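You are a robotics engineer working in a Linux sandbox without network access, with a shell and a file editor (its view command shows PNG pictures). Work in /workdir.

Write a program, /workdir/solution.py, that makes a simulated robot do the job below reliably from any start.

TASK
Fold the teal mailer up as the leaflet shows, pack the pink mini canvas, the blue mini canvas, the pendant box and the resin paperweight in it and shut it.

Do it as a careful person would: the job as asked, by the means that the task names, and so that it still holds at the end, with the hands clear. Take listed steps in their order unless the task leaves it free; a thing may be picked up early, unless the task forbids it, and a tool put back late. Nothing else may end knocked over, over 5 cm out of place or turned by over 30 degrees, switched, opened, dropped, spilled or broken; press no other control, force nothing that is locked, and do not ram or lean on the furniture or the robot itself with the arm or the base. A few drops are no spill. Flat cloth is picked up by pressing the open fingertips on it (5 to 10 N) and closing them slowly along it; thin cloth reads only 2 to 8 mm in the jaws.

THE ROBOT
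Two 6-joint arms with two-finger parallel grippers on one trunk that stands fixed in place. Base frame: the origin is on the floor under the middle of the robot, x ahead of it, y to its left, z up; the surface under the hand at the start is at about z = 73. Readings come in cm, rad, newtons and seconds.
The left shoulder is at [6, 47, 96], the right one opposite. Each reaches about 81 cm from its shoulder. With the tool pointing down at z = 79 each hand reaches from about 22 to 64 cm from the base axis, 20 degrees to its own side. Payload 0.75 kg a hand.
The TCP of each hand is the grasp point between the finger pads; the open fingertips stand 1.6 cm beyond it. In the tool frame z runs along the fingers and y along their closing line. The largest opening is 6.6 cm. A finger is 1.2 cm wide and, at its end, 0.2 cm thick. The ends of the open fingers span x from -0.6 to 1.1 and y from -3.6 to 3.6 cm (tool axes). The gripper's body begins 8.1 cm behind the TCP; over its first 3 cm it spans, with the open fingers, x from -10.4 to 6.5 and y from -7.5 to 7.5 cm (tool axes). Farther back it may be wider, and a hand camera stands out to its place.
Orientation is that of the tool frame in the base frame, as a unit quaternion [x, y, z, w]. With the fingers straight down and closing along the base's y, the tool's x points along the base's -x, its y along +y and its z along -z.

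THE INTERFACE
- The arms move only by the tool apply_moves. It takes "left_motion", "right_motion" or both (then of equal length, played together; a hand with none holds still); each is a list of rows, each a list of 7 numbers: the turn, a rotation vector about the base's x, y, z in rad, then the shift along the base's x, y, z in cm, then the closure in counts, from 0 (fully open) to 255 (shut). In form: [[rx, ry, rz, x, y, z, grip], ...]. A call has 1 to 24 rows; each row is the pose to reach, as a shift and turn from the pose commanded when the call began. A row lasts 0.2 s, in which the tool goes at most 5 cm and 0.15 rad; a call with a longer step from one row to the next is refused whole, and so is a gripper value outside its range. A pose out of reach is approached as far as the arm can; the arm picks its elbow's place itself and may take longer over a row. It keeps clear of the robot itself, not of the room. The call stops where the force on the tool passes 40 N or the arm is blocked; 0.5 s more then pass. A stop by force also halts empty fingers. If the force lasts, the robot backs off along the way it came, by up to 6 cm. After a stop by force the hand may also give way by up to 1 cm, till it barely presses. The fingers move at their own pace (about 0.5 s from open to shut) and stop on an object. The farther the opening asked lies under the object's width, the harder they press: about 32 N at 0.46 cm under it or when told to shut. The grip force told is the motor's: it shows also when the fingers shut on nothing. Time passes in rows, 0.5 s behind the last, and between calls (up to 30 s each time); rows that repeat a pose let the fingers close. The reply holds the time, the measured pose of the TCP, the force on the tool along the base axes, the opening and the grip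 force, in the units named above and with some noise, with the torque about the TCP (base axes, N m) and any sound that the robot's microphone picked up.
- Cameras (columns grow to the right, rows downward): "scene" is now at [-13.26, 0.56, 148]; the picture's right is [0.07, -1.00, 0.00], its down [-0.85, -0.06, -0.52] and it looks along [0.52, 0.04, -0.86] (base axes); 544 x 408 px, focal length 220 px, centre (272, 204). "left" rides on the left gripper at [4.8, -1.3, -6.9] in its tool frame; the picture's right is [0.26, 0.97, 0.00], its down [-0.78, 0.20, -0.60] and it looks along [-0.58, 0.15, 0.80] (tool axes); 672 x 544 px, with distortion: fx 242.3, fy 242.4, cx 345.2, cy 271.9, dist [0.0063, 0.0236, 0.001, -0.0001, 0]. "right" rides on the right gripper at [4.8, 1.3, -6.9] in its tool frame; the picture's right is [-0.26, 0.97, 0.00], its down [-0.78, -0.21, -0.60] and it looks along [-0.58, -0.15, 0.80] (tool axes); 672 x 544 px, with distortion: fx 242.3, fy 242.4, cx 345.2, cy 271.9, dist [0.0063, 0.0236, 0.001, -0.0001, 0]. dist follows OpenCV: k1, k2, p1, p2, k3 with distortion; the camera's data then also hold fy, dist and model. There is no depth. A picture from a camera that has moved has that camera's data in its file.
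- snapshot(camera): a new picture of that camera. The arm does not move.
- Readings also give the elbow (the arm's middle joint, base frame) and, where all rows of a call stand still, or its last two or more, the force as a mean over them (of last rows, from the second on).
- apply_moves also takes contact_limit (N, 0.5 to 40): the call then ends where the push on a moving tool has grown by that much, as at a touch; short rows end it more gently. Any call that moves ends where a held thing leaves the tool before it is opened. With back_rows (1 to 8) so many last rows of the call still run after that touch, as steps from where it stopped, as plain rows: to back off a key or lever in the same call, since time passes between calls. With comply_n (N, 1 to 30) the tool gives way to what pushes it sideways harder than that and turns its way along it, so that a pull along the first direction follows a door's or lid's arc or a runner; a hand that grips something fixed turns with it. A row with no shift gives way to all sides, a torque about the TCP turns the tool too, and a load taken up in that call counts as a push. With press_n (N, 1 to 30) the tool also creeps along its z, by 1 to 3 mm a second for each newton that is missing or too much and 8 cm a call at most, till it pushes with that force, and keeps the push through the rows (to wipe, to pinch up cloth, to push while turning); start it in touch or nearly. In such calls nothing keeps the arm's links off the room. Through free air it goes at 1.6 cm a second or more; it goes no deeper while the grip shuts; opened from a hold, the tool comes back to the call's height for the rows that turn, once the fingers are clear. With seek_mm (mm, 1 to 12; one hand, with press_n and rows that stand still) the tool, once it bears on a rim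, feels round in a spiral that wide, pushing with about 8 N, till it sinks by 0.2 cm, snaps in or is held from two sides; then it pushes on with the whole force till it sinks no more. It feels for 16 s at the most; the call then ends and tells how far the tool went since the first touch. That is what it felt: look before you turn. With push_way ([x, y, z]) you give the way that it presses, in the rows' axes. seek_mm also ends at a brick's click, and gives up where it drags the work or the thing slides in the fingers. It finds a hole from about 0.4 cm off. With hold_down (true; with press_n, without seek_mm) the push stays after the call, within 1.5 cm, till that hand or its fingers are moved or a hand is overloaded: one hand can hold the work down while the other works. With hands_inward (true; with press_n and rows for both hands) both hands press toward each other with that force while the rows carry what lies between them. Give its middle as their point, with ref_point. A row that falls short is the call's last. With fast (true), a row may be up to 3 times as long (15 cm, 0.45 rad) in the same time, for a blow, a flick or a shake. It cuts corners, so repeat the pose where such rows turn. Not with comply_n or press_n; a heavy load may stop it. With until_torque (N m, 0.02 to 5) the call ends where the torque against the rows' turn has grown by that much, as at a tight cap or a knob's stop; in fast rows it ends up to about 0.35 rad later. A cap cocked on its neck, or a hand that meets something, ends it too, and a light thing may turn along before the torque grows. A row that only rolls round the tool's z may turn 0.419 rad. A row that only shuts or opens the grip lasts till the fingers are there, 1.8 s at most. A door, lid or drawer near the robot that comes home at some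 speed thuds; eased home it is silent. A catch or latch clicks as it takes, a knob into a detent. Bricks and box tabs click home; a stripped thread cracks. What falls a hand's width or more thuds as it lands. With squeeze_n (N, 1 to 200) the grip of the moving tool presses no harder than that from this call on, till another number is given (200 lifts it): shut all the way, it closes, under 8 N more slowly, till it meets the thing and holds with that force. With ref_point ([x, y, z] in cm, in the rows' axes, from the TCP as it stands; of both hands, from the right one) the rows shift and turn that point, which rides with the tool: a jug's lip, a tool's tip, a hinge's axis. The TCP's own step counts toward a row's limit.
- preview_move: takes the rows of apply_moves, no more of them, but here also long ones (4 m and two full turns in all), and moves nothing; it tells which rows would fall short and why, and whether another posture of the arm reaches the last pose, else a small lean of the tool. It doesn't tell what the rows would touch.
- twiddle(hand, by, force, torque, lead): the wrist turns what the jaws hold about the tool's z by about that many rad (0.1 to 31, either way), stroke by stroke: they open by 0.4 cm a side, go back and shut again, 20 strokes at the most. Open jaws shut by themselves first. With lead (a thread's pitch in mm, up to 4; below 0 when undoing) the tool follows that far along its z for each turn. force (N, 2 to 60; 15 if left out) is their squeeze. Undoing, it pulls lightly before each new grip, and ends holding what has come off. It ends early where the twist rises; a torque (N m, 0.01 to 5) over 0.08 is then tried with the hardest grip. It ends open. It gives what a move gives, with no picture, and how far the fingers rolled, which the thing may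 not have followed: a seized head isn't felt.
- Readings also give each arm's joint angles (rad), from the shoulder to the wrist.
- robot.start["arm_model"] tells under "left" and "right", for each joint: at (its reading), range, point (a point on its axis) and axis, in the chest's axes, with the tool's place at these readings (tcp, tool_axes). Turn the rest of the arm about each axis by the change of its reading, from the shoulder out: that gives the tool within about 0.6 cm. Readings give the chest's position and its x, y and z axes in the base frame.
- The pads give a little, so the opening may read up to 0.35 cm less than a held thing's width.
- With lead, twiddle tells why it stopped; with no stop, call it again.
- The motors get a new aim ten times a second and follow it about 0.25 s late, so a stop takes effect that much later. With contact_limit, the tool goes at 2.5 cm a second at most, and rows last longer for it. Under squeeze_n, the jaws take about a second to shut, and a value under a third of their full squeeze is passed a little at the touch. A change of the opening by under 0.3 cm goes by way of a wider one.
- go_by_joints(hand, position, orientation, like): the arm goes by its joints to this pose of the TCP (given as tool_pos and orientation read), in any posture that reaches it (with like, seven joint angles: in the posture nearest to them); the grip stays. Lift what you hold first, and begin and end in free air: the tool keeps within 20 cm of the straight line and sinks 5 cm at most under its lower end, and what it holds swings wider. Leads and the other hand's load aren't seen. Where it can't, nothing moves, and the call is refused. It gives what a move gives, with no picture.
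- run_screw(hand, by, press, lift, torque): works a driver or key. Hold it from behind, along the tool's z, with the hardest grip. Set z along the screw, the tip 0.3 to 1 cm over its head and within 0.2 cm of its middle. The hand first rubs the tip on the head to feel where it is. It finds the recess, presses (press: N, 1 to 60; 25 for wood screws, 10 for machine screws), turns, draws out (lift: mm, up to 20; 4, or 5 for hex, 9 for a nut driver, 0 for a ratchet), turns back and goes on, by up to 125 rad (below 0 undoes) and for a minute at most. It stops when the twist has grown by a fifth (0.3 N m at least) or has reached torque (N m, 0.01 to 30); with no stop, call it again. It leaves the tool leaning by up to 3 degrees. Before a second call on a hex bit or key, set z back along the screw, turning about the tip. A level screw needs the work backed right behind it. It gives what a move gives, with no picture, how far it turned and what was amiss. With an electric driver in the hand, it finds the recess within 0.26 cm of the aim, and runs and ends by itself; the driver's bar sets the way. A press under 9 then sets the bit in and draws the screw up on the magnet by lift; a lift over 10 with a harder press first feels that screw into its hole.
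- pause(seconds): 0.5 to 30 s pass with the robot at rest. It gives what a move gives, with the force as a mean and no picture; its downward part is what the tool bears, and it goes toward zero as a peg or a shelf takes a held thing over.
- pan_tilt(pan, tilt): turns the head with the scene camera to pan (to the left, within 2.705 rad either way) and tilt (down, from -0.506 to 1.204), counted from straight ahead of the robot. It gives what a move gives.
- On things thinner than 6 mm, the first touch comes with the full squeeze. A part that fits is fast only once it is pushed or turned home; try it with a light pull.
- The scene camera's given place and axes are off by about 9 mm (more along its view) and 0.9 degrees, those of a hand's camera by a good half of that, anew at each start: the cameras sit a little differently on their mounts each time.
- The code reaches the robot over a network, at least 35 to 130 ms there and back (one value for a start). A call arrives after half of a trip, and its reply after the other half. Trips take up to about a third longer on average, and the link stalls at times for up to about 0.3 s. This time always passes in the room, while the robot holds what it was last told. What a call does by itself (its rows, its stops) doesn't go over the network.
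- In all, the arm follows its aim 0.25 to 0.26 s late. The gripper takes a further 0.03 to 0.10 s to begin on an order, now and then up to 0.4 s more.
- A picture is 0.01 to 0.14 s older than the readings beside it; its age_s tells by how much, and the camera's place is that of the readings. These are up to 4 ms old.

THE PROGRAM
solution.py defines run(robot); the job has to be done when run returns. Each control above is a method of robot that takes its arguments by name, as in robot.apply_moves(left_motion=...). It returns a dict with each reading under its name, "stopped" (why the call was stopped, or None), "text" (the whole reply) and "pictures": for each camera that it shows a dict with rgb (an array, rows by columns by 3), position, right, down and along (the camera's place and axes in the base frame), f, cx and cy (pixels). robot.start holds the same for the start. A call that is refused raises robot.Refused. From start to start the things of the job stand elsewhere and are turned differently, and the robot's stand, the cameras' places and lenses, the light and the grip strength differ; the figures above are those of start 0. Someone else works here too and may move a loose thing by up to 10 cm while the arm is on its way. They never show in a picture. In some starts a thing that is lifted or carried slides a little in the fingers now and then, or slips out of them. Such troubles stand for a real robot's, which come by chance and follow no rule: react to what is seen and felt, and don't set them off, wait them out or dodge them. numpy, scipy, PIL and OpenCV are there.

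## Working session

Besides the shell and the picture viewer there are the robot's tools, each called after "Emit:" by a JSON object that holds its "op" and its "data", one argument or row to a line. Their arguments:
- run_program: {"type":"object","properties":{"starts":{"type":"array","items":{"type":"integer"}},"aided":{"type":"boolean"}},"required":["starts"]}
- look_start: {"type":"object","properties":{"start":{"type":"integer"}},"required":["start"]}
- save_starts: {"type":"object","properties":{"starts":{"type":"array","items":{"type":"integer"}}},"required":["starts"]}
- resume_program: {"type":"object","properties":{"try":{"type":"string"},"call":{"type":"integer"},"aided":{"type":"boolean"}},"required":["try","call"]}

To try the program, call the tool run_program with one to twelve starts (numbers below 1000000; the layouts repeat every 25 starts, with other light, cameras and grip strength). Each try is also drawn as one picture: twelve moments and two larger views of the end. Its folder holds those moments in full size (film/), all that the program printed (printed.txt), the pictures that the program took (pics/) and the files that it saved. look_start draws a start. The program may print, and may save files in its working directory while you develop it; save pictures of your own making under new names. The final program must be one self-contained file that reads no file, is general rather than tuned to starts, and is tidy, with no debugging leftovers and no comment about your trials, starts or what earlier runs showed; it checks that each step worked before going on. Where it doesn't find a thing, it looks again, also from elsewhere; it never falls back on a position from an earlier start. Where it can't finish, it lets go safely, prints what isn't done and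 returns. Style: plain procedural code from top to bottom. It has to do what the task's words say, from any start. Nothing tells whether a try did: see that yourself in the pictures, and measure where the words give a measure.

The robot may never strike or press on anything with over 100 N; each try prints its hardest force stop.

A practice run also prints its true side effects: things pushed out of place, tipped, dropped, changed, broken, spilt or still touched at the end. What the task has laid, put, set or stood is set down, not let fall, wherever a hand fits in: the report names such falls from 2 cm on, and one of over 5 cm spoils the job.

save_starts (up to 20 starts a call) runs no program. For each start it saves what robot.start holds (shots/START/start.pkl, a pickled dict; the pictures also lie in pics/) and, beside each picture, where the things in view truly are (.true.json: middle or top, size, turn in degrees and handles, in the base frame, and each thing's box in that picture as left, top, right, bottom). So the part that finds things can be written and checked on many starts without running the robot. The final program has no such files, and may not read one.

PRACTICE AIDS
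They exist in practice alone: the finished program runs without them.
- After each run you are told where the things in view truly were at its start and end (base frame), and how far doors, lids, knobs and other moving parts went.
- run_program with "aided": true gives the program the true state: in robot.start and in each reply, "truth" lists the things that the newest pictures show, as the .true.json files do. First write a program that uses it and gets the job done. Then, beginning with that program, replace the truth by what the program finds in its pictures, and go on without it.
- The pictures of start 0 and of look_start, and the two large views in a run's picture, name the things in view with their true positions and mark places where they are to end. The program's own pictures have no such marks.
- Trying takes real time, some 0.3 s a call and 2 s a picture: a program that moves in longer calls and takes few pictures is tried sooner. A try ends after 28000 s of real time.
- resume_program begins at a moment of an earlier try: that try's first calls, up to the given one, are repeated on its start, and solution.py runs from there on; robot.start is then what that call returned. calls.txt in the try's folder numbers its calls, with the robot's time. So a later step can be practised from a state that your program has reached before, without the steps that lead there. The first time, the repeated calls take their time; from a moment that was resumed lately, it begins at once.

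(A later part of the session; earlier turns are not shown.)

```bash
cd /workdir/dev; cat p_item.py; cat p_pack.py
```

```text
# ---------------------------------------------------------------- finding the things to pack
# name -> width, length, height
THINGS = {'pink canvas': (5, 7, 1.6), 'blue canvas': (5, 7, 1.6), 'pendant box': (4.6, 4.6, 1.8), 'paperweight': (4.8, 4.8, 1.8)}
BOARD = 1.1


def colour_of(name, pic):
    """How well each pixel has the colour that marks a thing, from 0 to 1."""
    white = channels(pic)['white']
    r, g, b = np.moveaxis(white / (white.sum(2, keepdims=True) + 0.15), 2, 0)
    lit = np.clip((white.max(2) - 0.2) * 8, 0, 1)

    def above(value, low, span):
        return np.clip((value - low) / span, 0, 1)

    if name == 'pink canvas':
        return lit * above(r - g, 0.04, 0.1) * above(b - g + 0.12 * (r - g), -0.01, 0.03)
    if name == 'blue canvas':
        return lit * above(b - r, 0.03, 0.08) * above(b - g - 0.12 * (g - r), 0.0, 0.04)
    redness = (r - g) / np.maximum(r - b, 0.05)
    if name == 'pendant box':
        return above(white[..., 0], 0.5, 0.15) * above(r - b, 0.09, 0.05) * above(redness, 0.34, 0.05) * above(-redness, -0.59, 0.05)
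    return lit * above(r - b, 0.04, 0.08) * above(redness, 0.57, 0.05) * above(-redness, -0.98, 0.1)


def spot_thing(name, pic, cam, centre, span, top):
    """The middle of the place that has most of a thing's colour, within a span of a centre, and how much it has."""
    xs, ys = (middle + np.arange(-half, half + 0.01, 0.25) for middle, half in zip(centre, span))
    grid = np.stack(np.broadcast_arrays(xs[:, None], ys, top), -1)
    uv = project(pic, cam, grid)
    marks = sample(colour_of(name, pic).astype(np.float32), uv) * in_picture(pic, uv, 2)
    disc = cv2.getStructuringElement(cv2.MORPH_ELLIPSE, (25, 25)).astype(np.float32)
    ring = np.pad(disc, 10) - 0.7 * (cv2.getStructuringElement(cv2.MORPH_ELLIPSE, (45, 45)) - cv2.dilate(np.pad(disc, 10), np.ones((7, 7))))
    score = cv2.GaussianBlur(cv2.filter2D(marks.astype(np.float32), -1, ring / disc.sum()), (0, 0), 2)
    return grid[np.unravel_index(score.argmax(), score.shape)], score.max()


def rim_of(name):
    """Points round a thing's top face, and their outward normals."""
    width, length, _ = THINGS[name]
    if name == 'paperweight':
        normals = np.array([(cosine(a), sine(a), 0) for a in range(0, 360, 8)])
        return normals * width / 2, normals
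    along = np.linspace(-0.44, 0.44, 12)
    points = [(s * width / 2, f * length, 0) for s in (-1, 1) for f in along] + [(f * width, s * length / 2, 0) for s in (-1, 1) for f in along]
    return np.array(points), np.repeat([(-1, 0, 0), (1, 0, 0), (0, -1, 0), (0, 1, 0)], 12, 0).astype(float)


def fit_thing(name, pic, cam, near, deep=1.0):
    """The pose of a thing's top face that best matches its outline in a picture, and how well it does (0 to 1)."""
    points, normals = rim_of(name)
    white, marks = channels(pic)['white'], colour_of(name, pic).astype(np.float32)
    sight = unit(near - cam[:3, 3])

    def score(trials, reach):
        c, s = np.cos(trials[:, 3:4]), np.sin(trials[:, 3:4])

        def turned(rim):
            return np.stack([c * rim[:, 0] - s * rim[:, 1], s * rim[:, 0] + c * rim[:, 1], c * rim[:, 2]], -1)

        out = turned(normals)
        rim = turned(points) + (near + trials[:, :3] * (1, 1, 0) + trials[:, 2:3] * sight / sight[2])[:, None]
        rim[..., 2] -= THINGS[name][2] * (np.sum((cam[:3, 3] - rim) * out, -1) > 0)
        inner, outer = (sample(white, project(pic, cam, rim + d * out)) for d in (-reach, reach))
        step = np.clip(np.abs(inner - outer).max(2) / 0.12, 0, 1) * (np.minimum(inner.max(2), outer.max(2)) > 0.25)
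        step -= 0.7 * sample(marks, project(pic, cam, rim + 0.5 * out))
        return step.mean(1) - 0.04 * np.sum(trials[:, :2] ** 2, 1) - 0.02 * trials[:, 2] ** 2

    def grid(*axes):
        return np.array(np.meshgrid(*axes)).reshape(4, -1).T

    turns = [0] if name == 'paperweight' else np.radians(np.arange(0, 90 if name == 'pendant box' else 180, 6))
    trials = grid(*[np.arange(-1.2, 1.21, 0.3)] * 2, [-deep, 0, deep], turns)
    best = trials[score(trials, 0.25).argmax()]
    for size, reach in ((0.12, 0.16), (0.06, 0.1), (0.04, 0.08)):
        steps = np.arange(-2, 3) * size
        trials = best + grid(steps, steps, 3 * steps * deep, steps / 4 * (len(turns) > 1))
        scores = score(trials, reach)
        best = trials[scores >= scores.max() - 0.01].mean(0)
    return pose(turn_about(UP, np.degrees(best[3])), near + best[:3] * (1, 1, 0) + best[2] * sight / sight[2]), scores.max()


# ---------------------------------------------------------------- packing
# name -> where its top is to be in the mailer frame: the canvases side by side, the small things on them
BERTHS = {'pink canvas': (-3.1, 0.2, 1.88), 'blue canvas': (3.1, 0.2, 1.88), 'pendant box': (-3.0, 0.2, 3.68), 'paperweight': (3.0, 0.2, 3.68)}
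SYMMETRY = {'pink canvas': 180, 'blue canvas': 180, 'pendant box': 90, 'paperweight': 30}
LEAST_COLOUR = {'pink canvas': 0.03, 'blue canvas': 0.12, 'pendant box': 0.2, 'paperweight': 0.06}


def hold_of(name, way, pitch):
    """The tool's pose on a thing, in the frame of its top face, with the wrist leaning toward the camera's side by pitch."""
    turn = turn_about(UP, way) @ frame(-UP, [-1, 0, 0]) @ turn_about([0, 1, 0], -pitch)
    return pose(turn, UP * (0.4 - THINGS[name][2]) - turn @ tip_of())


def covered(pic, place, radii):
    """The share of some rings round a place on the table at which a picture of the head's camera does not show the bare table."""
    rings = np.array([(r * cosine(a), r * sine(a), 0) for r in radii for a in range(0, 360, 20)])
    colour = sample(channels(pic)['white'], project(pic, camera_of(pic), (rings + [*place[:2], TABLE])[None]))[0]
    return np.mean((colour.min(1) < 0.72) | (np.ptp(colour, axis=1) > 0.15))


def see_thing(name):
    """A thing's pose, on the board or on the bare table, and the picture of the head's camera that shows it; or None."""
    for pan, tilt in ((0.0, 0.98), (-0.35, 0.9), (0.45, 0.95)):
        note(S['robot'].pan_tilt(pan=pan, tilt=tilt))
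        pic = snapshot('scene')
        spot, share = spot_thing(name, pic, camera_of(pic), (45, 4), (23, 44), TABLE + THINGS[name][2] + BOARD / 2)
        if share > LEAST_COLOUR[name]:
            T = fit_thing(name, pic, camera_of(pic), spot, 0)[0]
            T[2, 3] = TABLE + THINGS[name][2] + BOARD * (covered(pic, T[:2, 3] + (0.8, 0), [5.2]) > 0.35)
            return T, pic
    return None, pic


def look_at_thing(hand, name, near):
    """A thing's pose as a hand's camera shows it, turned as nearly as its shape allows like the pose expected; or None."""
    pic = snapshot(hand)
    cam = true_pose(hand) @ S['mount'][hand]
    spot, share = spot_thing(name, pic, cam, near[:2, 3], (12, 12), near[2, 3])
    T, match = fit_thing(name, pic, cam, spot, 0.4)
    if share < LEAST_COLOUR[name] or match < 0.45:
        return None
    period = SYMMETRY[name]
    turn = 0 if name == 'paperweight' else (yaw_of(T) - yaw_of(near) + period / 2) % period - period / 2
    return pose(turn_about(UP, yaw_of(near) + turn), [*T[:2, 3], near[2, 3]])


def holds(hand, name):
    return abs(S['now'][hand + '_grip_width'] - THINGS[name][0]) < 0.7


def reach_of(hand, T):
    """How far the wrist is from the shoulder."""
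    return np.linalg.norm(T[:3, 3] - 20 * T[:3, 2] - S['chain'][hand]['points'][1])


def choose_hold(name, T):
    """The hand and the hold that take a thing most easily. The left hand with a pitch of 25 can pack it straight away."""
    best = np.inf, None
    for cost, hand, pitch, skew in ((0, 'left', 25, 0), (1.0, 'right', 25, 0), (1.3, 'right', 38, 0), (1.4, 'left', 38, 0),
                                    (1.8, 'right', 38, 18), (1.8, 'right', 38, -18), (1.9, 'left', 38, 18), (1.9, 'left', 38, -18)):
        for way in range(skew, 360 + skew, SYMMETRY[name]):
            grasp = T @ hold_of(name, way, pitch)
            if cost < best[0] and reach_of(hand, grasp) < 61:
                ease = cost + strain(hand, [shifted(grasp, 5 * UP), grasp]) + 0.02 * max(0, reach_of(hand, grasp) - 50)
                best = min(best, (ease, (hand, way, pitch)), key=lambda b: b[0])
    return best[1]


def let_go(hand, opening, rise=6):
    unpinch(hand, opening)
    move(hand, shifted(aim_of(hand), rise * UP))


def take_thing(hand, name, T, hold):
    """Looks at a thing from just above, grasps and lifts it. Gives the pose at which it lay, or None if the hand does not have it."""
    S['shift'][hand], S['twist'][hand] = np.zeros(3), S['usual'][hand]
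    travel(hand, shifted(T @ hold, 5 * UP), grip=0, then=[T @ hold])
    seen = look_at_thing(hand, name, T)
    if seen is None or apart(seen, T) > 8 or strain(hand, [seen @ hold]) > 3.5:
        return None
    if apart(seen, T) > 1.5:
        move(hand, shifted(seen @ hold, 4 * UP))
        again = look_at_thing(hand, name, seen)
        seen = seen if again is None else again
    grasp = seen @ hold
    move(hand, shifted(grasp, 2.2 * UP))
    settle(hand, shifted(grasp, 2.2 * UP))
    move(hand, grasp, step=1.2)
    settle(hand, grasp, 0.3, 1)
    move(hand, *[aim_of(hand)] * 6, grip=255, squeeze_n=20, touching=True)
    if holds(hand, name):
        move(hand, shifted(grasp, 3.2 * UP))
    if holds(hand, name):
        return seen
    let_go(hand, 6.6)
    return None


def set_down(hand, name, T, opening):
    """Lowers what the hand holds till the tool is at a pose, and lets go. Tells whether the hand still had it there."""
    move(hand, shifted(T, 1.5 * UP), step=2.5)
    settle(hand, shifted(T, 1.5 * UP))
    move(hand, shifted(T, -0.2 * UP), step=1, touching=True)
    had = holds(hand, name)
    let_go(hand, opening, 8)
    return had


def relay_place(hand, name, hold, pic, error):
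    """A clear place on the table where this hand can set a thing down and the left hand can easily take it.
    error is how far things truly lie from where the picture of the head's camera shows them."""
    shoulder = S['chain'][hand]['points'][1]
    options = []
    for x in np.arange(30.0, 50, 1.5):
        for y in np.arange(-3.0, 17, 1.5):
            place = np.array([x, y, TABLE + THINGS[name][2]])
            facing = np.degrees(np.arctan2(*(shoulder - place)[1::-1]) - np.arctan2(hold[1, 0], hold[0, 0]))
            T = pose(turn_about(UP, facing), place)
            far = min(reach_of('left', T @ hold_of(name, way, 25)) for way in range(0, 360, SYMMETRY[name]))
            options.append((30 * covered(pic, place - error, (0, 2.5, 4.5, 6)) + max(0, reach_of(hand, T @ hold) - 56) + max(0, far - 54)
                            + 0.3 * max(0, y - 11) + 0.5 * max(0, 34 - x), T))
    return min(options, key=lambda o: o[0])[1]


def berth_of(name):
    return S['mailer'] @ pose(np.eye(3), BERTHS[name])


def lies_inside(T):
    return T is not None and (np.abs((np.linalg.inv(S['mailer']) @ T)[:2, 3]) < (7, 4.5)).all()


def stow(name):
    """Carries what the left hand holds into the mailer. Tells whether it then lies there."""
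    hold = hold_of(name, 0, 25)

    def over(x, y):
        return S['mailer'] @ pose(np.eye(3), [x, y, 7.6 + THINGS[name][2]]) @ hold

    travel('left', over(15, -7), TABLE + 6, then=[over(*BERTHS[name][:2]), berth_of(name) @ hold])
    if not (holds('left', name) and see_mailer({'back': 2, 'lid': 2})):
        return False
    if apart(aim_of('left'), over(15, -7)) > 5:
        travel('left', over(15, -7), TABLE + 6, then=[over(*BERTHS[name][:2]), berth_of(name) @ hold])
    move('left', over(*BERTHS[name][:2]))
    look('left', {'back': 2, 'lid': 2})
    if not (holds('left', name) and set_down('left', name, berth_of(name) @ hold, THINGS[name][0] + 0.75)):
        return False
    move('left', over(BERTHS[name][0], -2), grip=0)
    return see_mailer({'back': 2, 'lid': 2}) and lies_inside(look_at_thing('left', name, berth_of(name)))


def pack(name):
    """Puts a thing into the mailer. What the left hand cannot take as it lies is first set down nearer to it."""
    if not station(44, 37, -65, 4):
        return False
    T = None
    for attempt in range(5):
        if T is None:
            if attempt or true_pose('left')[1, 3] < 22:
                park('left')
            park('right')
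            T, pic = see_thing(name)
            if T is None or lies_inside(T):
                return T is not None
        choice = choose_hold(name, T)
        if choice is None:
            return False
        hand, way, pitch = choice
        if hand == 'left' or true_pose('left')[1, 3] < 28:
            park('right' if hand == 'left' else 'left')
        hold = hold_of(name, way, pitch)
        seen = take_thing(hand, name, T, hold)
        if seen is None:
            T = None
        elif (hand, pitch) == ('left', 25):
            if stow(name):
                return True
            T = None
        else:
            error = (seen - T)[:3, 3]
            T = relay_place(hand, name, hold, pic, error * (np.linalg.norm(error) < 4.5))
            travel(hand, shifted(T @ hold, 4.3 * UP), TABLE + 6, then=[T @ hold])
            T = T if holds(hand, name) and set_down(hand, name, T @ hold, 6.6) else None
    return False
```

```bash
cd /workdir/dev; cat p_head.py p_arm.py p_move.py p_finger.py
```

```text
import cv2
import numpy as np
from scipy.spatial.transform import Rotation as Rot

HANDS = ('left', 'right')
UP = np.array([0.0, 0.0, 1.0])
S = {}


def unit(v):
    return np.array(v, float) / np.linalg.norm(v)


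def turn_about(axis, degrees):
    return cv2.Rodrigues(unit(axis) * np.radians(degrees))[0]


def frame(along, closing):
    """A tool orientation with the fingers along one direction, closing as nearly as can be along another."""
    z = unit(along)
    y = unit(closing - z * (np.array(closing) @ z))
    return np.c_[np.cross(y, z), y, z]


def flat_pose(x, y, yaw):
    return pose(turn_about(UP, yaw), [x, y, TABLE])


def yaw_of(T):
    return np.degrees(np.arctan2(T[1, 0], T[0, 0]))


# ---------------------------------------------------------------- the arm's geometry
JOINTS = [0, 1, 3, 4, 5, 6]


def arm_chain(model, chest):
    """Joint readings, points, axes and limits, and the tool's pose at these readings, in the base frame."""
    u, _, vt = np.linalg.svd(np.array(model['tool_axes'], float).T)
    axes = np.array(model['axis'], float)[JOINTS]
    return {'at': np.array(model['at'])[JOINTS], 'points': np.array(model['point'])[JOINTS] + chest,
            'axes': axes / np.linalg.norm(axes, axis=1)[:, None], 'range': np.array(model['range'])[JOINTS],
            'tool': pose(u @ vt, np.array(model['tcp']) + chest)}


def forward(chain, q):
    """The tool's pose at the joint angles q, and the joints' axes and points."""
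    T, axes, points = np.eye(4), [], []
    for axis, point, angle in zip(chain['axes'], chain['points'], q - chain['at']):
        axes.append(T[:3, :3] @ axis)
        points.append(T[:3, :3] @ point + T[:3, 3])
        turn = cv2.Rodrigues(axis * angle)[0]
        T = T @ pose(turn, point - turn @ point)
    return T @ chain['tool'], np.array(axes), np.array(points)


def jacobian(T, axes, points):
    return np.r_[axes.T, np.cross(axes, T[:3, 3] - points).T]


def gap(goal, T):
    """The turn and the shift that take T to the goal."""
    return np.r_[Rot.from_matrix(goal[:3, :3] @ T[:3, :3].T).as_rotvec(), goal[:3, 3] - T[:3, 3]]


def inverse(chain, goal, q):
    """Joint angles near q for a pose, and by how many cm they miss it."""
    weight = np.array([20, 20, 20, 1, 1, 1.0])
    for _ in range(40):
        T, axes, points = forward(chain, q)
        e, J = gap(goal, T) * weight, jacobian(T, axes, points) * weight[:, None]
        if np.linalg.norm(e) < 2e-3:
            break
        dq = np.linalg.solve(J.T @ J + 0.3 * np.eye(6), J.T @ e)
        q = np.clip(q + dq / max(1, np.abs(dq).max() / 0.3), chain['range'][:, 0], chain['range'][:, 1])
    return q, np.linalg.norm(e)


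def postures_for(chain, goal):
    """The two elbow-up postures for a pose; the wrist bends one way in the first and the other way in the second."""
    wrist = goal[:3, 3] - 20 * goal[:3, 2] - chain['points'][0]
    free = {**chain, 'range': np.r_[chain['range'][:3], [(-9, 9)] * 3]}
    seed = np.array([-np.arctan2(wrist[1], wrist[0]), 0.2, 1.5, 0, 1.4, 0])
    for roll in (0, -2, 2):
        q, miss = inverse(free, goal, seed + [0, 0, 0, 0, 0, roll])
        if miss < 0.05:
            break
    both = [q, np.r_[q[:3], q[3] + np.pi, -q[4], q[5] + np.pi]]
    return [np.clip((p + np.pi) % (2 * np.pi) - np.pi, *chain['range'].T) for p in sorted(both, key=lambda p: -p[4])]


def follow(chain, q, poses):
    """How ill a way through these poses suits the arm when it starts in the posture q (under 1 is good)."""
    T, worst = poses[0], 0
    for goal in poses:
        for T in between(T, goal, 8, 0.3):
            ahead, miss = inverse(chain, T, q)
            room = np.minimum(ahead - chain['range'][:, 0], chain['range'][:, 1] - ahead).min()
            stretch = np.linalg.norm(T[:3, 3] - 20 * T[:3, 2] - chain['points'][1])
            worst = max(worst, miss + 6 * max(0, 0.2 - room) + max(0, np.abs(ahead - q).max() - 0.6)
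                        + 0.25 * max(0, 24 - stretch, stretch - 58.5) + 0.08 * abs(ahead[3]) + 0.03 * abs(ahead[5]))
            if worst > 6:
                return worst
            q = ahead
    return worst
# ---------------------------------------------------------------- moving the hands
def counts(opening):
    return int(np.clip(round(255 * (1 - opening / 6.6)), 0, 255))


def note(reply):
    if 'left_tool_pos' in reply:
        S['now'] = reply
        S['clicks'] += sum(line.count('click') for line in reply['text'].split('\n') if line.startswith('heard'))
    return reply


def read_pose(hand):
    return pose(Rot.from_quat(S['now'][hand + '_orientation']).as_matrix(), S['now'][hand + '_tool_pos'])


def true_pose(hand):
    """The reading, corrected by what the hand's camera has shown."""
    T = read_pose(hand)
    return pose(T[:3, :3] @ S['twist'][hand], T[:3, 3] + S['shift'][hand])


def joints(hand):
    return np.array(S['now'][hand + '_joint angles'])[JOINTS]


def as_read(hand, T):
    """What the readings say when the tool truly is at T."""
    return pose(T[:3, :3] @ S['twist'][hand].T, T[:3, 3] - S['shift'][hand])


def between(T, goal, step, turn):
    g = gap(goal, T)
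    n = int(max(np.linalg.norm(g[3:]) / step, np.linalg.norm(g[:3]) / turn)) + 1
    return [pose(cv2.Rodrigues(g[:3] * i / n)[0] @ T[:3, :3], T[:3, 3] + g[3:] * i / n) for i in range(1, n + 1)]


def rebase(hand):
    """Takes the hand's present miss as an error to be made up, not as a load."""
    S['aim'][hand] = inverse(S['chain'][hand], read_pose(hand), joints(hand))[0]


def commands_through(hand, way, step, turn, led):
    """The poses to command, a row apart, for a way of (pose, grip) points. Each joint may be led by its dead band."""
    chain, q, lead, band = S['chain'][hand], S['aim'][hand], S['lead'][hand], S['band'][hand]
    T = forward(chain, q)[0]
    last = forward(chain, q + lead)[0]
    out = [(last, S['grip'][hand])]
    for goal, grip in way:
        S['grip'][hand] = S['grip'][hand] if grip is None else grip
        for T in between(T, as_read(hand, goal), step, turn):
            ahead = inverse(chain, T, q)[0]
            q, lead = ahead, np.clip(lead + 12 * led * (ahead - q), -band, band)
            lead = np.clip(q + lead, *chain['range'].T) - q
            out += [(C, S['grip'][hand]) for C in between(out[-1][0], forward(chain, q + lead)[0], 4.8, 0.145)]
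    S['aim'][hand], S['lead'][hand] = q, lead
    return out


def play(ways, step=3.5, turn=0.125, touching=False, led=True, **options):
    """Takes one or both hands through their ways. A hand that is touching keeps its aim, so it presses but does not wind up."""
    plans = {hand: commands_through(hand, way, step, turn, led) for hand, way in ways.items()}
    count = max(len(plan) for plan in plans.values())
    plans = {hand: plan + plan[-1:] * (count - len(plan)) for hand, plan in plans.items()}
    for i in range(0, count - 1, 24):
        motions = {hand + '_motion': [[*map(float, gap(C, plan[i][0])), grip] for C, grip in plan[i + 1:i + 25]] for hand, plan in plans.items()}
        reply = note(S['robot'].apply_moves(**motions, **options))
        short = 'out of reach' in reply['text']
        if reply['stopped'] or short:
            break
    for hand in HANDS:
        if reply['stopped'] or (short and hand in plans):
            S['lead'][hand] = np.zeros(6)
        if reply['stopped'] or (hand in plans and (short or not touching)):
            rebase(hand)
    return not (reply['stopped'] or short)


def move(hand, *goals, grip=None, **options):
    return play({hand: [(goal, grip) for goal in goals]}, **options)


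def aim_of(hand):
    T = forward(S['chain'][hand], S['aim'][hand])[0]
    return pose(T[:3, :3] @ S['twist'][hand], T[:3, 3] + S['shift'][hand])


def settle(hand, goal, near=0.2, tries=2):
    """Corrects the hand's pose in free air till it is near the goal."""
    for _ in range(tries):
        g = gap(goal, true_pose(hand))
        if np.linalg.norm(g[3:]) < near and np.linalg.norm(g[:3]) < 0.12 * near:
            break
        move(hand, goal)
    return np.linalg.norm(gap(goal, true_pose(hand))[3:])


def shifted(T, by):
    return pose(T[:3, :3], T[:3, 3] + by)


def tip_of(finger=0, opening=6.6):
    """A fingertip in the tool frame: finger is -1 or 1 for one of them, 0 for the middle between them."""
    return np.array([0.36, finger * opening / 2, 1.64])


def at(point, turn, tip):
    """The tool's pose that puts the tip at a point, both point and turn being given in the mailer frame."""
    return S['mailer'] @ pose(turn, np.array(point, float) - turn @ tip)


def where(hand, tip):
    """The tip's place in the mailer frame."""
    return (np.linalg.inv(S['mailer']) @ true_pose(hand) @ [*tip, 1])[:3]


def wait(seconds):
    note(S['robot'].pause(seconds=seconds))


def snapshot(camera):
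    return note(S['robot'].snapshot(camera=camera))['pictures'][camera]


def begin(robot):
    S.update(robot=robot, now=robot.start, grip={h: 0 for h in HANDS}, twist={h: np.eye(3) for h in HANDS},
             shift={h: np.zeros(3) for h in HANDS}, angles={}, mount={}, usual={h: np.eye(3) for h in HANDS},
             looked={}, clicks=0)
    S['chain'] = {h: arm_chain(robot.start['arm_model'][h], np.array(robot.start['chest position'])) for h in HANDS}
    S.update(aim={}, lead={h: np.zeros(6) for h in HANDS}, band={h: np.radians([0.15, 1.15, 0.4, 0.2, 0.35, 0.15]) for h in HANDS})
    for hand in HANDS:
        rebase(hand)
        S['mount'][hand] = fit_mount(robot.start['pictures'][hand], nominal_mount(hand), robot.start[hand + '_grip_width'])[0]


# ---------------------------------------------------------------- where the hand camera sits on the hand
# Two straight edges of a shut finger in the tool frame (a point at the tip, and the slopes dx/dz and dy/dz) and the tip's own edge.
FINGER = [0.844, 0.195, 1.64, -0.208, -0.416, -0.127, -0.007, 0.35, -0.095]


def finger_edges(opening, shape=FINGER):
    """Short pieces (start, end) along the fingers' outlines, each with a point inside the finger."""
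    x1, y1, z1, dx1, dy1, x0, y0, dx0, dy0 = shape
    pieces = []
    for s in (-1, 1):
        def at(x, y, z):
            return [x, s * (opening / 2 + y), z]
        for d in np.linspace(0.35, 4.0, 16):
            inside = at(0.25, 0.1 * d, z1 - d)
            pieces.append([at(x1 - dx1 * e, y1 - dy1 * e, z1 - e) for e in (d, d + 0.1)] + [inside])
            pieces.append([at(x0 - dx0 * e, y0 - dy0 * e, z1 - e) for e in (d, d + 0.1)] + [inside])
        for f in np.linspace(0.25, 0.7, 8):
            pieces.append([at(x0 + (x1 - x0) * e, 0.0, z1) for e in (f, f + 0.05)] + [at(0.25, 0.2, z1 - 1)])
    return np.array(pieces)


def finger_steps(pic, mount, pieces, reach):
    """Where the dark fingers end along the normals of the pieces: pixels, normals, and whether it is clear there."""
    a, b, inside = project(pic, mount, pieces).transpose(1, 0, 2)
    normal = (b - a)[:, ::-1] * (1, -1) / np.linalg.norm(b - a, axis=1)[:, None]
    normal *= np.sign(np.sum(normal * (a - inside), 1))[:, None]
    offs = np.arange(-reach - 3, reach + 4.0)
    top = sample(channels(pic)['bright'], a[:, None] + offs[None, :, None] * normal[:, None])
    mid = np.arange(3, len(offs) - 3)
    rise = np.zeros_like(top)
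    rise[:, 1:-1] = top[:, 2:] - top[:, :-2]
    good = ((rise[:, mid] >= rise[:, mid - 1]) & (rise[:, mid] > rise[:, mid + 1]) & (top[:, mid - 3] < 0.33)
            & (top[:, mid + 3] > 1.7 * top[:, mid - 3]) & (top[:, mid + 3] > 0.33) & (rise[:, mid] > 0.06))
    best = mid[np.argmin(np.where(good, np.abs(offs[mid]), 1e3), 1)]
    p, q, r = (rise[np.arange(len(a)), best + i] for i in (-1, 0, 1))
    off = offs[best] + np.clip(0.5 * (p - r) / np.minimum(p - 2 * q + r, -1e-6), -0.5, 0.5)
    return a + off[:, None] * normal, normal, good.any(1)


def fit_mount(pic, mount, opening):
    """The camera's true pose in the tool frame, from the open fingers' outlines; and the share of them that matched."""
    pieces = finger_edges(opening)
    doubt = np.array([0.01, 0.01, 0.01, 0.4, 0.4, 0.4])
    v = np.zeros(6)
    for reach in (45, 30, 20, 12, 6, 4, 3):
        goal, normal, found = finger_steps(pic, mount @ nudge(v * doubt), pieces, reach)

        def miss(u):
            return np.sum((project(pic, mount @ nudge(u * doubt), pieces[:, 0]) - goal) * normal, 1)[found]

        for _ in range(4):
            e = miss(v)
            J = np.array([(miss(v + 1e-3 * d) - e) / 1e-3 for d in np.eye(6)]).T
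            width = max(0.6, reach / 4)
            w = 0.5 / width ** 2 / (1 + (e / width) ** 2)
            v = v - np.linalg.solve(J.T @ (J * w[:, None]) + np.eye(6), J.T @ (w * e) + v)
    return mount @ nudge(v * doubt), np.sum(np.abs(miss(v)) < 1.2) / len(pieces)


def nominal_mount(hand):
    s = 1 if hand == 'left' else -1
    along, right = np.array([-0.577, 0.153 * s, 0.802]), np.array([0.256 * s, 0.967, 0.0])
    return camera_of({'right': right, 'down': np.cross(along, right), 'along': along, 'position': [4.8, -1.28 * s, -6.93]})
```

```bash
cd /workdir/dev; cat p_look.py dbg.py
```

```text
# ---------------------------------------------------------------- getting about
PARK = {'left': pose(frame(-UP, [0, 1, 0]), [31, 62, 104]), 'right': pose(frame(-UP, [0, 1, 0]), [30, -45, 103])}
# Points on the outside of a hand, in the tool frame: its fingers, their rail, the camera, the box behind and the wrist.
HAND = np.array([(x, y, z) for xs, ys, z in (((0.4,), (-3.5, 0, 3.5), 1.7), ((0,), (-5.5, 0, 5.5), -3), ((-2, 2), (-7.5, -2.5, 2.5, 7.5), -8),
                                             ((6.5,), (-2, 2), -7), ((-6.5, -11), (-2, 2), -9), ((-2.5, 2.5), (-2.5, 2.5), -16), ((-2.5, 2.5), (-2.5, 2.5), -22))
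                 for x in xs for y in ys])


def sine(degrees):
    return np.sin(np.radians(degrees))


def cosine(degrees):
    return np.cos(np.radians(degrees))


def wrap(degrees):
    return (degrees + 180) % 360 - 180


def plan_posture(hand, poses):
    """How ill a way through these poses suits the arm at best, and the posture in which to begin it."""
    chain, way = S['chain'][hand], [as_read(hand, T) for T in poses]
    plans = [(follow(chain, q, way) + 0.15 * (q[4] * S['aim'][hand][4] < 0), q) for q in postures_for(chain, way[0])]
    return min(plans, key=lambda plan: plan[0])


def strain(hand, poses):
    return plan_posture(hand, poses)[0]


def raised(T, height):
    return shifted(T, UP * max(0, height - T[2, 3]))


def swing(hand, q):
    """Goes through free air to a posture, joint by joint."""
    T = forward(S['chain'][hand], q)[0]
    try:
        note(S['robot'].go_by_joints(hand=hand, position=T[:3, 3].tolist(), orientation=Rot.from_matrix(T[:3, :3]).as_quat().tolist(),
                                     like=np.insert(q, 2, 0).tolist()))
    except S['robot'].Refused:
        return False
    S['lead'][hand] = np.zeros(6)
    rebase(hand)
    return True


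def passing_height(T):
    """How high the tool must be, at this place and so turned, for the hand to pass over the mailer."""
    if 'mailer' not in S:
        return TABLE
    card = surface(S['angles']) @ S['mailer'][:3, :3].T + S['mailer'][:3, 3]
    hand = HAND @ T[:3, :3].T
    near = np.linalg.norm(card[:, None, :2] - T[:2, 3] - hand[:, :2], axis=2) < 4
    return np.where(near, card[:, 2:] + 3.5 - hand[:, 2], TABLE).max()


def travel(hand, goal, height=TABLE + 9, grip=None, then=()):
    """Goes up, across by the joints and down to the goal, in the posture that suits the poses to follow.
    Keeps above the mailer and above the given height. Tells whether the hand got there."""
    chain = S['chain'][hand]
    up, over = (raised(T, max(height, passing_height(T))) for T in (aim_of(hand), goal))
    end = plan_posture(hand, [over, goal, *then])[1]
    start = inverse(chain, as_read(hand, up), S['aim'][hand])[0]
    if start[4] * end[4] > 0 and min(abs(start[4]), abs(end[4])) > 0.15:
        count = int(np.abs(end - start).max() / 0.11) + 1
        way = [forward(chain, start + (end - start) * i / count)[0] for i in range(count + 1)]
        way = [pose(T[:3, :3] @ S['twist'][hand], T[:3, 3] + S['shift'][hand]) for T in way]
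        need = [max(height - 1, passing_height(T)) for T in way]
        way = [raised(T, max(need[max(i - 1, 0):i + 2])) for i, T in enumerate(way)]
        if play({hand: [(way[0], None)] + [(T, grip) for T in way[1:] + [goal]]}, step=4.5, turn=0.14):
            return True
        if S['now']['stopped']:
            return False
    height = max(height + 3, TABLE + 9 + surface(S['angles'])[:, 2].max())
    move(hand, raised(aim_of(hand), height), step=4.5)
    while end[1] > -0.8 and (np.c_[HAND, np.ones(len(HAND))] @ forward(chain, end)[0][2]).min() < height - 4:
        end[1] -= 0.04
    swing(hand, end)
    return np.abs(joints(hand) - end).max() < 0.5 and move(hand, over, goal, grip=grip, step=4.5)


def park(hand):
    if np.linalg.norm(true_pose(hand)[:3, 3] - PARK[hand][:3, 3]) > 4:
        travel(hand, PARK[hand], TABLE + 12)


# ---------------------------------------------------------------- keeping track of the mailer
def look(hand, loose=None, wide=1, astray=0.25):
    """Takes a picture with a hand's camera and corrects the mailer's pose, its loose creases and the hand's own pose.
    wide scales the doubt about the mailer's pose, astray is that about the hand's place. Tells whether the mailer was recognised."""
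    pic, read, before = snapshot(hand), read_pose(hand), S['mailer']
    moved = np.abs(joints(hand) - S['looked'][hand]).max() if hand in S['looked'] else None
    still = moved is not None and moved < 0.03
    twist, shift = (S['twist'][hand], S['shift'][hand]) if still else (S['usual'][hand], np.zeros(3))
    unsure = 3.5 if moved is None else 1.3 + min(1.2, 0.5 * moved)

    def slack(wide, astray):
        hand_slack = [0.01] * 3 + [0.06] * 3 if still else [np.radians(unsure + astray)] * 3 + [astray, astray, 0.15 + astray / 3]
        return np.r_[0.05 * wide, 1.2 * wide, 1.2 * wide, hand_slack]

    def poses(w):
        return before @ nudge([0, 0, *w[:3], 0]), pose(read[:3, :3] @ twist @ cv2.Rodrigues(w[3:6])[0], read[:3, 3] + shift + w[6:])

    def view(w):
        M, T = poses(w)
        return np.linalg.inv(M) @ T @ S['mount'][hand]

    w, angles, matched, total = fit_hand_view(pic, view, slack(wide, astray), S['angles'], loose or {}, max(wide, 2 * astray))
    if matched < max(25, 0.7 * total):
        other = seek_in_view(pic, view, slack(wide, 1.6 * astray) if astray > 1 else slack(3.5, astray), S['angles'], loose or {})
        if other[2] > 1.2 * matched + 10 and other[2] / other[3] > matched / max(total, 1) + 0.12:
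            w, angles, matched, total = other
    S['fit'] = pic, view(w), angles, matched, total, w
    if matched < max(18, 0.4 * total) or np.abs(w / slack(wide, astray))[3:].max() > (8 if still else 4):
        return False
    S['angles'], (S['mailer'], T) = angles, poses(w)
    S['twist'][hand], S['shift'][hand] = read[:3, :3].T @ T[:3, :3], shift + w[6:]
    S['usual'][hand] = S['usual'][hand] @ cv2.Rodrigues(w[3:6] * (1 if moved is None else 0.3))[0]
    S['looked'][hand] = joints(hand)
    return True


def seen_from_head():
    """The mailer's pose as the head's camera sees it near where it is thought to be, or None."""
    pic = snapshot('scene')
    cam = np.linalg.inv(S['mailer']) @ camera_of(pic)
    w, _, matched, total = fit_view(pic, lambda w: nudge(w) @ cam, [0.004, 0.004, 0.1, 2, 2, 0.6], S['angles'], {}, (10, 8, 6, 4, 3, 3))
    return level(S['mailer'] @ np.linalg.inv(nudge(w))) if matched > max(70, 0.3 * total) else None


def square_up(seen, trust):
    """The left hand's camera cannot tell a turn of the hand about the upright from one of the mailer; the head's can. Turns both to agree with it."""
    error = 90 if seen is None else wrap(yaw_of(seen) - yaw_of(S['mailer']))
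    if abs(error) < 8:
        T, turn = true_pose('left'), turn_about(UP, trust * error)
        S['mailer'] = pose(turn, T[:3, 3] - turn @ T[:3, 3]) @ S['mailer']
        S['twist']['left'] = S['twist']['left'] @ turn_about(T[2, :3], trust * error)
        S['usual']['left'] = S['usual']['left'] @ turn_about(T[2, :3], trust ** 3 * error)


def overview():
    """A pose from which the left hand's camera sees the mailer."""
    x, y = S['mailer'][:2, 3]
    height = 27 if S['angles'].get('back', 0) > 20 and S['angles'].get('lid', 0) < 60 else 17
    return pose(frame(-UP, [0, 1, 0]), [np.clip(x - 5, 30, 48), max(y, 5), TABLE + height])


def find_mailer(loose=None):
    """Finds the mailer afresh: roughly with the head's camera, then with the left hand's."""
    for pan, tilt in ((0.45, 0.95), (0.1, 1.0), (0.75, 0.9)):
        park('left')
        note(S['robot'].pan_tilt(pan=pan, tilt=tilt))
        T = mailer_in_scene(snapshot('scene'), S['angles'])
        if T is None:
            continue
        S['mailer'] = T
        travel('left', overview(), TABLE + 17)
        if look('left', loose, 3):
            square_up(T, 1)
            return True
    return False


def see_mailer(loose=None, wide=2):
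    """Looks for the mailer from where the left hand is, then from above, then afresh."""
    return look('left', loose, wide) or (travel('left', overview(), TABLE + 17) and look('left', loose, wide)) or find_mailer(loose)


def apart(T, U):
    """How far two poses lie from each other, in cm; five degrees count as one."""
    return np.linalg.norm(gap(T, U) * [12, 12, 12, 1, 1, 1])


def come_to(way_of, loose, grip=0):
    """Brings the left hand to the first pose of a way, and looks at the mailer from there.
    way_of gives the way, which is worked out anew if the mailer is not where it was thought to be."""
    sought = False
    for _ in range(4):
        way = way_of()
        if strain('left', way) > 3.5:
            return False
        there = travel('left', way[0], grip=grip, then=way[1:])
        if there and (look('left', loose, 0.8) or sought):
            square_up(seen_from_head(), 0.75)
            if apart(way_of()[0], way[0]) < 4:
                return True
        else:
            sought = find_mailer(loose)
    return False


def pinch(hand, T):
    """Shuts the fingers at a pose. Tells whether they then hold card."""
    settle(hand, T)
    move(hand, *[T] * 4, grip=255, squeeze_n=200, touching=True)
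    return has_card(hand)


def has_card(hand):
    return 0.08 < S['now'][hand + '_grip_width'] < 0.7


def unpinch(hand, opening=4.0):
    move(hand, *[aim_of(hand)] * 2, grip=counts(opening), squeeze_n=200, touching=True)
    rebase(hand)
import pickle,time,os
np.set_printoptions(precision=2,suppress=True,linewidth=200)
TR={}
_note=note
def note(r):
    for e in r.get('truth',[]): TR[e['name']]=e
    if 'truth' in r: S['truth']=r['truth']
    if 'heard' in r.get('text',''): print('   HEARD',NC[0],[l for l in r['text'].split('\n') if 'heard' in l])
    if r.get('stopped'): print('  STOP',NC[0],str(r['stopped'])[:130])
    elif 'text' in r:
        x=[l for l in extra(r) if 'heard' not in l]
        if x: print('   TEXT',NC[0],x)
    return _note(r)
SHORT={'front wall':'front','back wall':'back','lid':'lid','tuck flap':'tuck'}
for _s,_S in (('left','L'),('right','R')):
    for _a,_b in (('front ear','fear'),('back ear','bear'),('outer wall','outer'),('wall top','top'),('inner wall','inner'),('lid wing','wing')): SHORT[_s+' '+_a]=_b+_S
def tangles(cur=True):
    return {SHORT[e['name'][12:]]:e['now'] for e in (S.get('truth',[]) if cur else TR.values()) if 'now' in e}
def fmt(d,lim=1.5): return ' '.join(f"{n}={a:.0f}" for n,a in sorted(d.items()) if abs(a)>=lim)
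def angs():
    m=TR.get('teal mailer'); s='' if m is None else f"{m['centre']} y{m['yaw']:.0f} t{m['tilt']:.0f} "
    return s+fmt(tangles())
def extra(r):
    return [l[:260] for l in r['text'].split('\n') if not any(l.startswith(k) for k in ('t:','left_','right_','chest','head','left joints','right joints','stops so','stopped in','taken'))]
def show(tag,h='left',tip=None):
    r=S['now']; tip=tip_of() if tip is None else tip
    print(f"{NC[0]} {tag} {h[0]} {where(h,tip).round(1)} F{np.array(r[h+'_ft_force']).round(0)} w{r[h+'_grip_width']:.1f} | {angs()}",*extra(r))
def true_mailer():
    m=TR['teal mailer']; S['mailer']=flat_pose(*m['centre'][:2],m['yaw'])
_look=look; NL=[0]
def look(hand,*a,**k):
    t=time.process_time(); M0=S['mailer']; A0=dict(S['angles']); g0=np.linalg.inv(M0)@true_pose(hand)@S['mount'][hand]
    ok=_look(hand,*a,**k); pic,cam,ang,n,tot,w=S['fit']; M=S['mailer']; m=TR.get('teal mailer'); ta=tangles()
    e='' if m is None else f"err {M[:2,3]-m['centre'][:2]} {wrap(yaw_of(M)-m['yaw']):.1f}"
    d=' '.join(f"{q}={v:.0f}"+(f"({ta[q]:.0f})" if q in ta else '') for q,v in ang.items() if q in ((a[0] if a else k.get('loose')) or {}))
    print(f"{NC[0]} look{NL[0]} {hand[0]} {'ok' if ok else 'FAIL'} {n}/{tot} {e} {d} tw{np.degrees(w[3:6]).round(1)} sh{w[6:].round(1)} {time.process_time()-t:.1f}s")
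    pickle.dump(dict(pic={q:v for q,v in pic.items() if q not in('white','teal','light','is_teal','grid','bright')},guess=g0,before=A0,cam=cam,angles=ang,args=(a,k),truth=tangles(False),hand=hand,ok=ok),open(f'look{NL[0]:03d}.pkl','wb')); NL[0]+=1
    if not ok and CHEAT:
        snapshot('scene'); true_mailer(); S['angles'].update(tangles()); return True
    return ok
CHEAT=False
NC=[0]
class Spy:
    def __init__(s,r): s.r=r; s.start=r.start; s.Refused=r.Refused
    def __getattr__(s,n):
        def f(**k):
            NC[0]+=1
            try: r=getattr(s.r,n)(**k)
            except s.Refused as e: print('  REFUSED',NC[0],n,str(e)[:200]); raise
            if n=='go_by_joints': print('  joints',NC[0],k['hand'],np.degrees(k['like']).round(),'->',np.degrees(r[k['hand']+'_joint angles']).round(),'t',S['now']['t'],r['t'])
            return r
        return f
def checkpoint(name):
    print('CHECKPOINT',name,NC[0],'t',S['now']['t'])
    pickle.dump(({k:v for k,v in S.items() if k not in('robot','now','fit')},NC[0],TR),open(f'cp_{name}.pkl','wb'))
def restore(robot,path):
    st,NC[0],tr=pickle.load(open(path,'rb')); S.update(st); TR.update(tr); S['robot']=Spy(robot); note(robot.start); S.setdefault('usual',dict(S['twist'])); S.setdefault('looked',{'left':joints('left')}); S.setdefault('clicks',0)
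_print=print; _log=open('log.txt','a')
def print(*a,**k): _print(*a,file=_log,flush=True)

def rep(t,tip=None,cam='left',h='left'):
    snapshot(cam); show(t,h,tip=tip)
def both(t,tip=None,side='L'):
    a={}
    if S['grip']['right']>200: snapshot('right'); a=tangles()
    snapshot('left'); a.update(tangles()); r=S['now']; m=TR['teal mailer']
    print(f"{NC[0]} {t} {where('left',corner() if tip is None else tip).round(1)} F{np.array(r['left_ft_force']).round(0)} R{np.array(r['right_ft_force']).round(0)} w{r['left_grip_width']:.2f} | {m['centre']} y{m['yaw']:.0f} t{m['tilt']:.0f}",' '.join(f'{k}={v:.1f}' for k,v in sorted(a.items()) if k in('front','back','lid') or k[-1]==side))
def thing_truth(name):
    e=TR.get({'pink canvas':'pink mini canvas','blue canvas':'blue mini canvas','paperweight':'resin paperweight'}.get(name,name))
    return None if e is None else (e['centre'][:2],e['foot_top_z'][1],e['yaw'],e['tilt'])
def lidrep(t):
    a={}
    for c in ('scene','left'): snapshot(c); a.update(tangles())
    r=S['now']; m=TR['teal mailer']
    print(f"{NC[0]} {t} F{np.array(r['left_ft_force']).round(0)} e{(S['mailer'][:3,:3].T@gap(true_pose('left'),aim_of('left'))[3:]).round(1)}{np.degrees(S['mailer'][:3,:3].T@gap(true_pose('left'),aim_of('left'))[:3]).round(0)} w{r['left_grip_width']:.2f} | {m['centre']} y{m['yaw']:.0f} t{m['tilt']:.0f}",' '.join(f'{k}={v:.1f}' for k,v in sorted(a.items()) if k in('front','back','lid','tuck','wingL','wingR')))

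import sys,traceback
T0=time.time(); LIMIT=2400
class Enough(Exception): pass
_play=play
def play(ways,*a,**k):
    if time.time()-T0>LIMIT: raise Enough()
    ok=_play(ways,*a,**k); f=sys._getframe(1); names=[]
    while f and len(names)<2:
        if f.f_code.co_name not in('move','wrapped','<genexpr>','play'): names.append(f.f_code.co_name)
        f=f.f_back
    h=list(ways)[0]; r=S['now']
    if 'mailer' in S: print(f"  {NC[0]} t{r['t']:.0f} {'<'.join(names)} {h[0]} {where(h,tip_of()).round(1)} e{apart(true_pose(h),list(ways.values())[0][-1][0]):.1f} F{np.array(r[h+'_ft_force']).round(0)} w{r[h+'_grip_width']:.2f} | {angs()}")
    return ok
STEPN={}
def _wrap(name,cp):
    f=globals()[name]
    def wrapped(*a,**k):
        tag=name+''.join('_'+x.replace(' ','') for x in a if isinstance(x,str))
        if cp:
            STEPN[tag]=STEPN.get(tag,-1)+1; checkpoint(tag+str(STEPN[tag]))
        else: print('>',NC[0],tag,*[np.round(x,1) for x in a if isinstance(x,(int,float))])
        r=f(*a,**k)
        M=S.get('mailer')
        print('##' if cp else '<',NC[0],tag,'->',r if not isinstance(r,(np.ndarray,tuple)) else 'val',f"t{S['now']['t']:.0f} wall{time.time()-T0:.0f}",'' if M is None else f"M{M[:2,3]} {yaw_of(M):.0f}",fmt(S['angles']) if cp else '')
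        if cp: print('## true',fmt(tangles(False)))
        return r
    globals()[name]=wrapped
for _n in 'fold_front fold_back fold_ear crease_sides close_side fold_wing pack fold_tuck shut_lid'.split(): _wrap(_n,True)
for _n in 'find_mailer drag lift_edge scoop_up take_flap carry station come_to work_ear hold_lid lock_side pin_down crease_flap take_thing stow'.split(): _wrap(_n,False)
_see_thing=see_thing
def see_thing(name):
    T,pic=_see_thing(name); print('   scene',name,None if T is None else (T[:3,3],round(yaw_of(T))),'true',thing_truth(name)); return T,pic
_look_at_thing=look_at_thing
def look_at_thing(hand,name,near):
    T=_look_at_thing(hand,name,near); print('   thing',hand,name,None if T is None else (T[:3,3],round(yaw_of(T))),'true',thing_truth(name)); return T
_choose_hold=choose_hold
def choose_hold(name,T):
    c=_choose_hold(name,T); print('   choice',c); return c
_square_up=square_up
def square_up(seen,trust):
    m=TR.get('teal mailer'); b=yaw_of(S['mailer']); _square_up(seen,trust)
    if m: print(f"   square hand {wrap(b-m['yaw']):.1f} head",None if seen is None else round(wrap(yaw_of(seen)-m['yaw']),1),'err',S['mailer'][:2,3]-m['centre'][:2])
def go_on(first=0,last=99,tries=2):
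    steps=job()[first:last]
    try:
        while steps and any(steps[0][1](*steps[0][2:]) for _ in range(tries)): steps.pop(0)
        print('### END',len(steps),'left',[s[0] for s in steps[:1]],'t',S['now']['t'])
        if not steps and last==99: clear_hands(); snapshot('scene'); print('### FINAL',angs())
    except Exception: print('### CRASH',traceback.format_exc())
def run(robot):
    begin(Spy(robot)); note(robot.start); park('right'); go_on()
```

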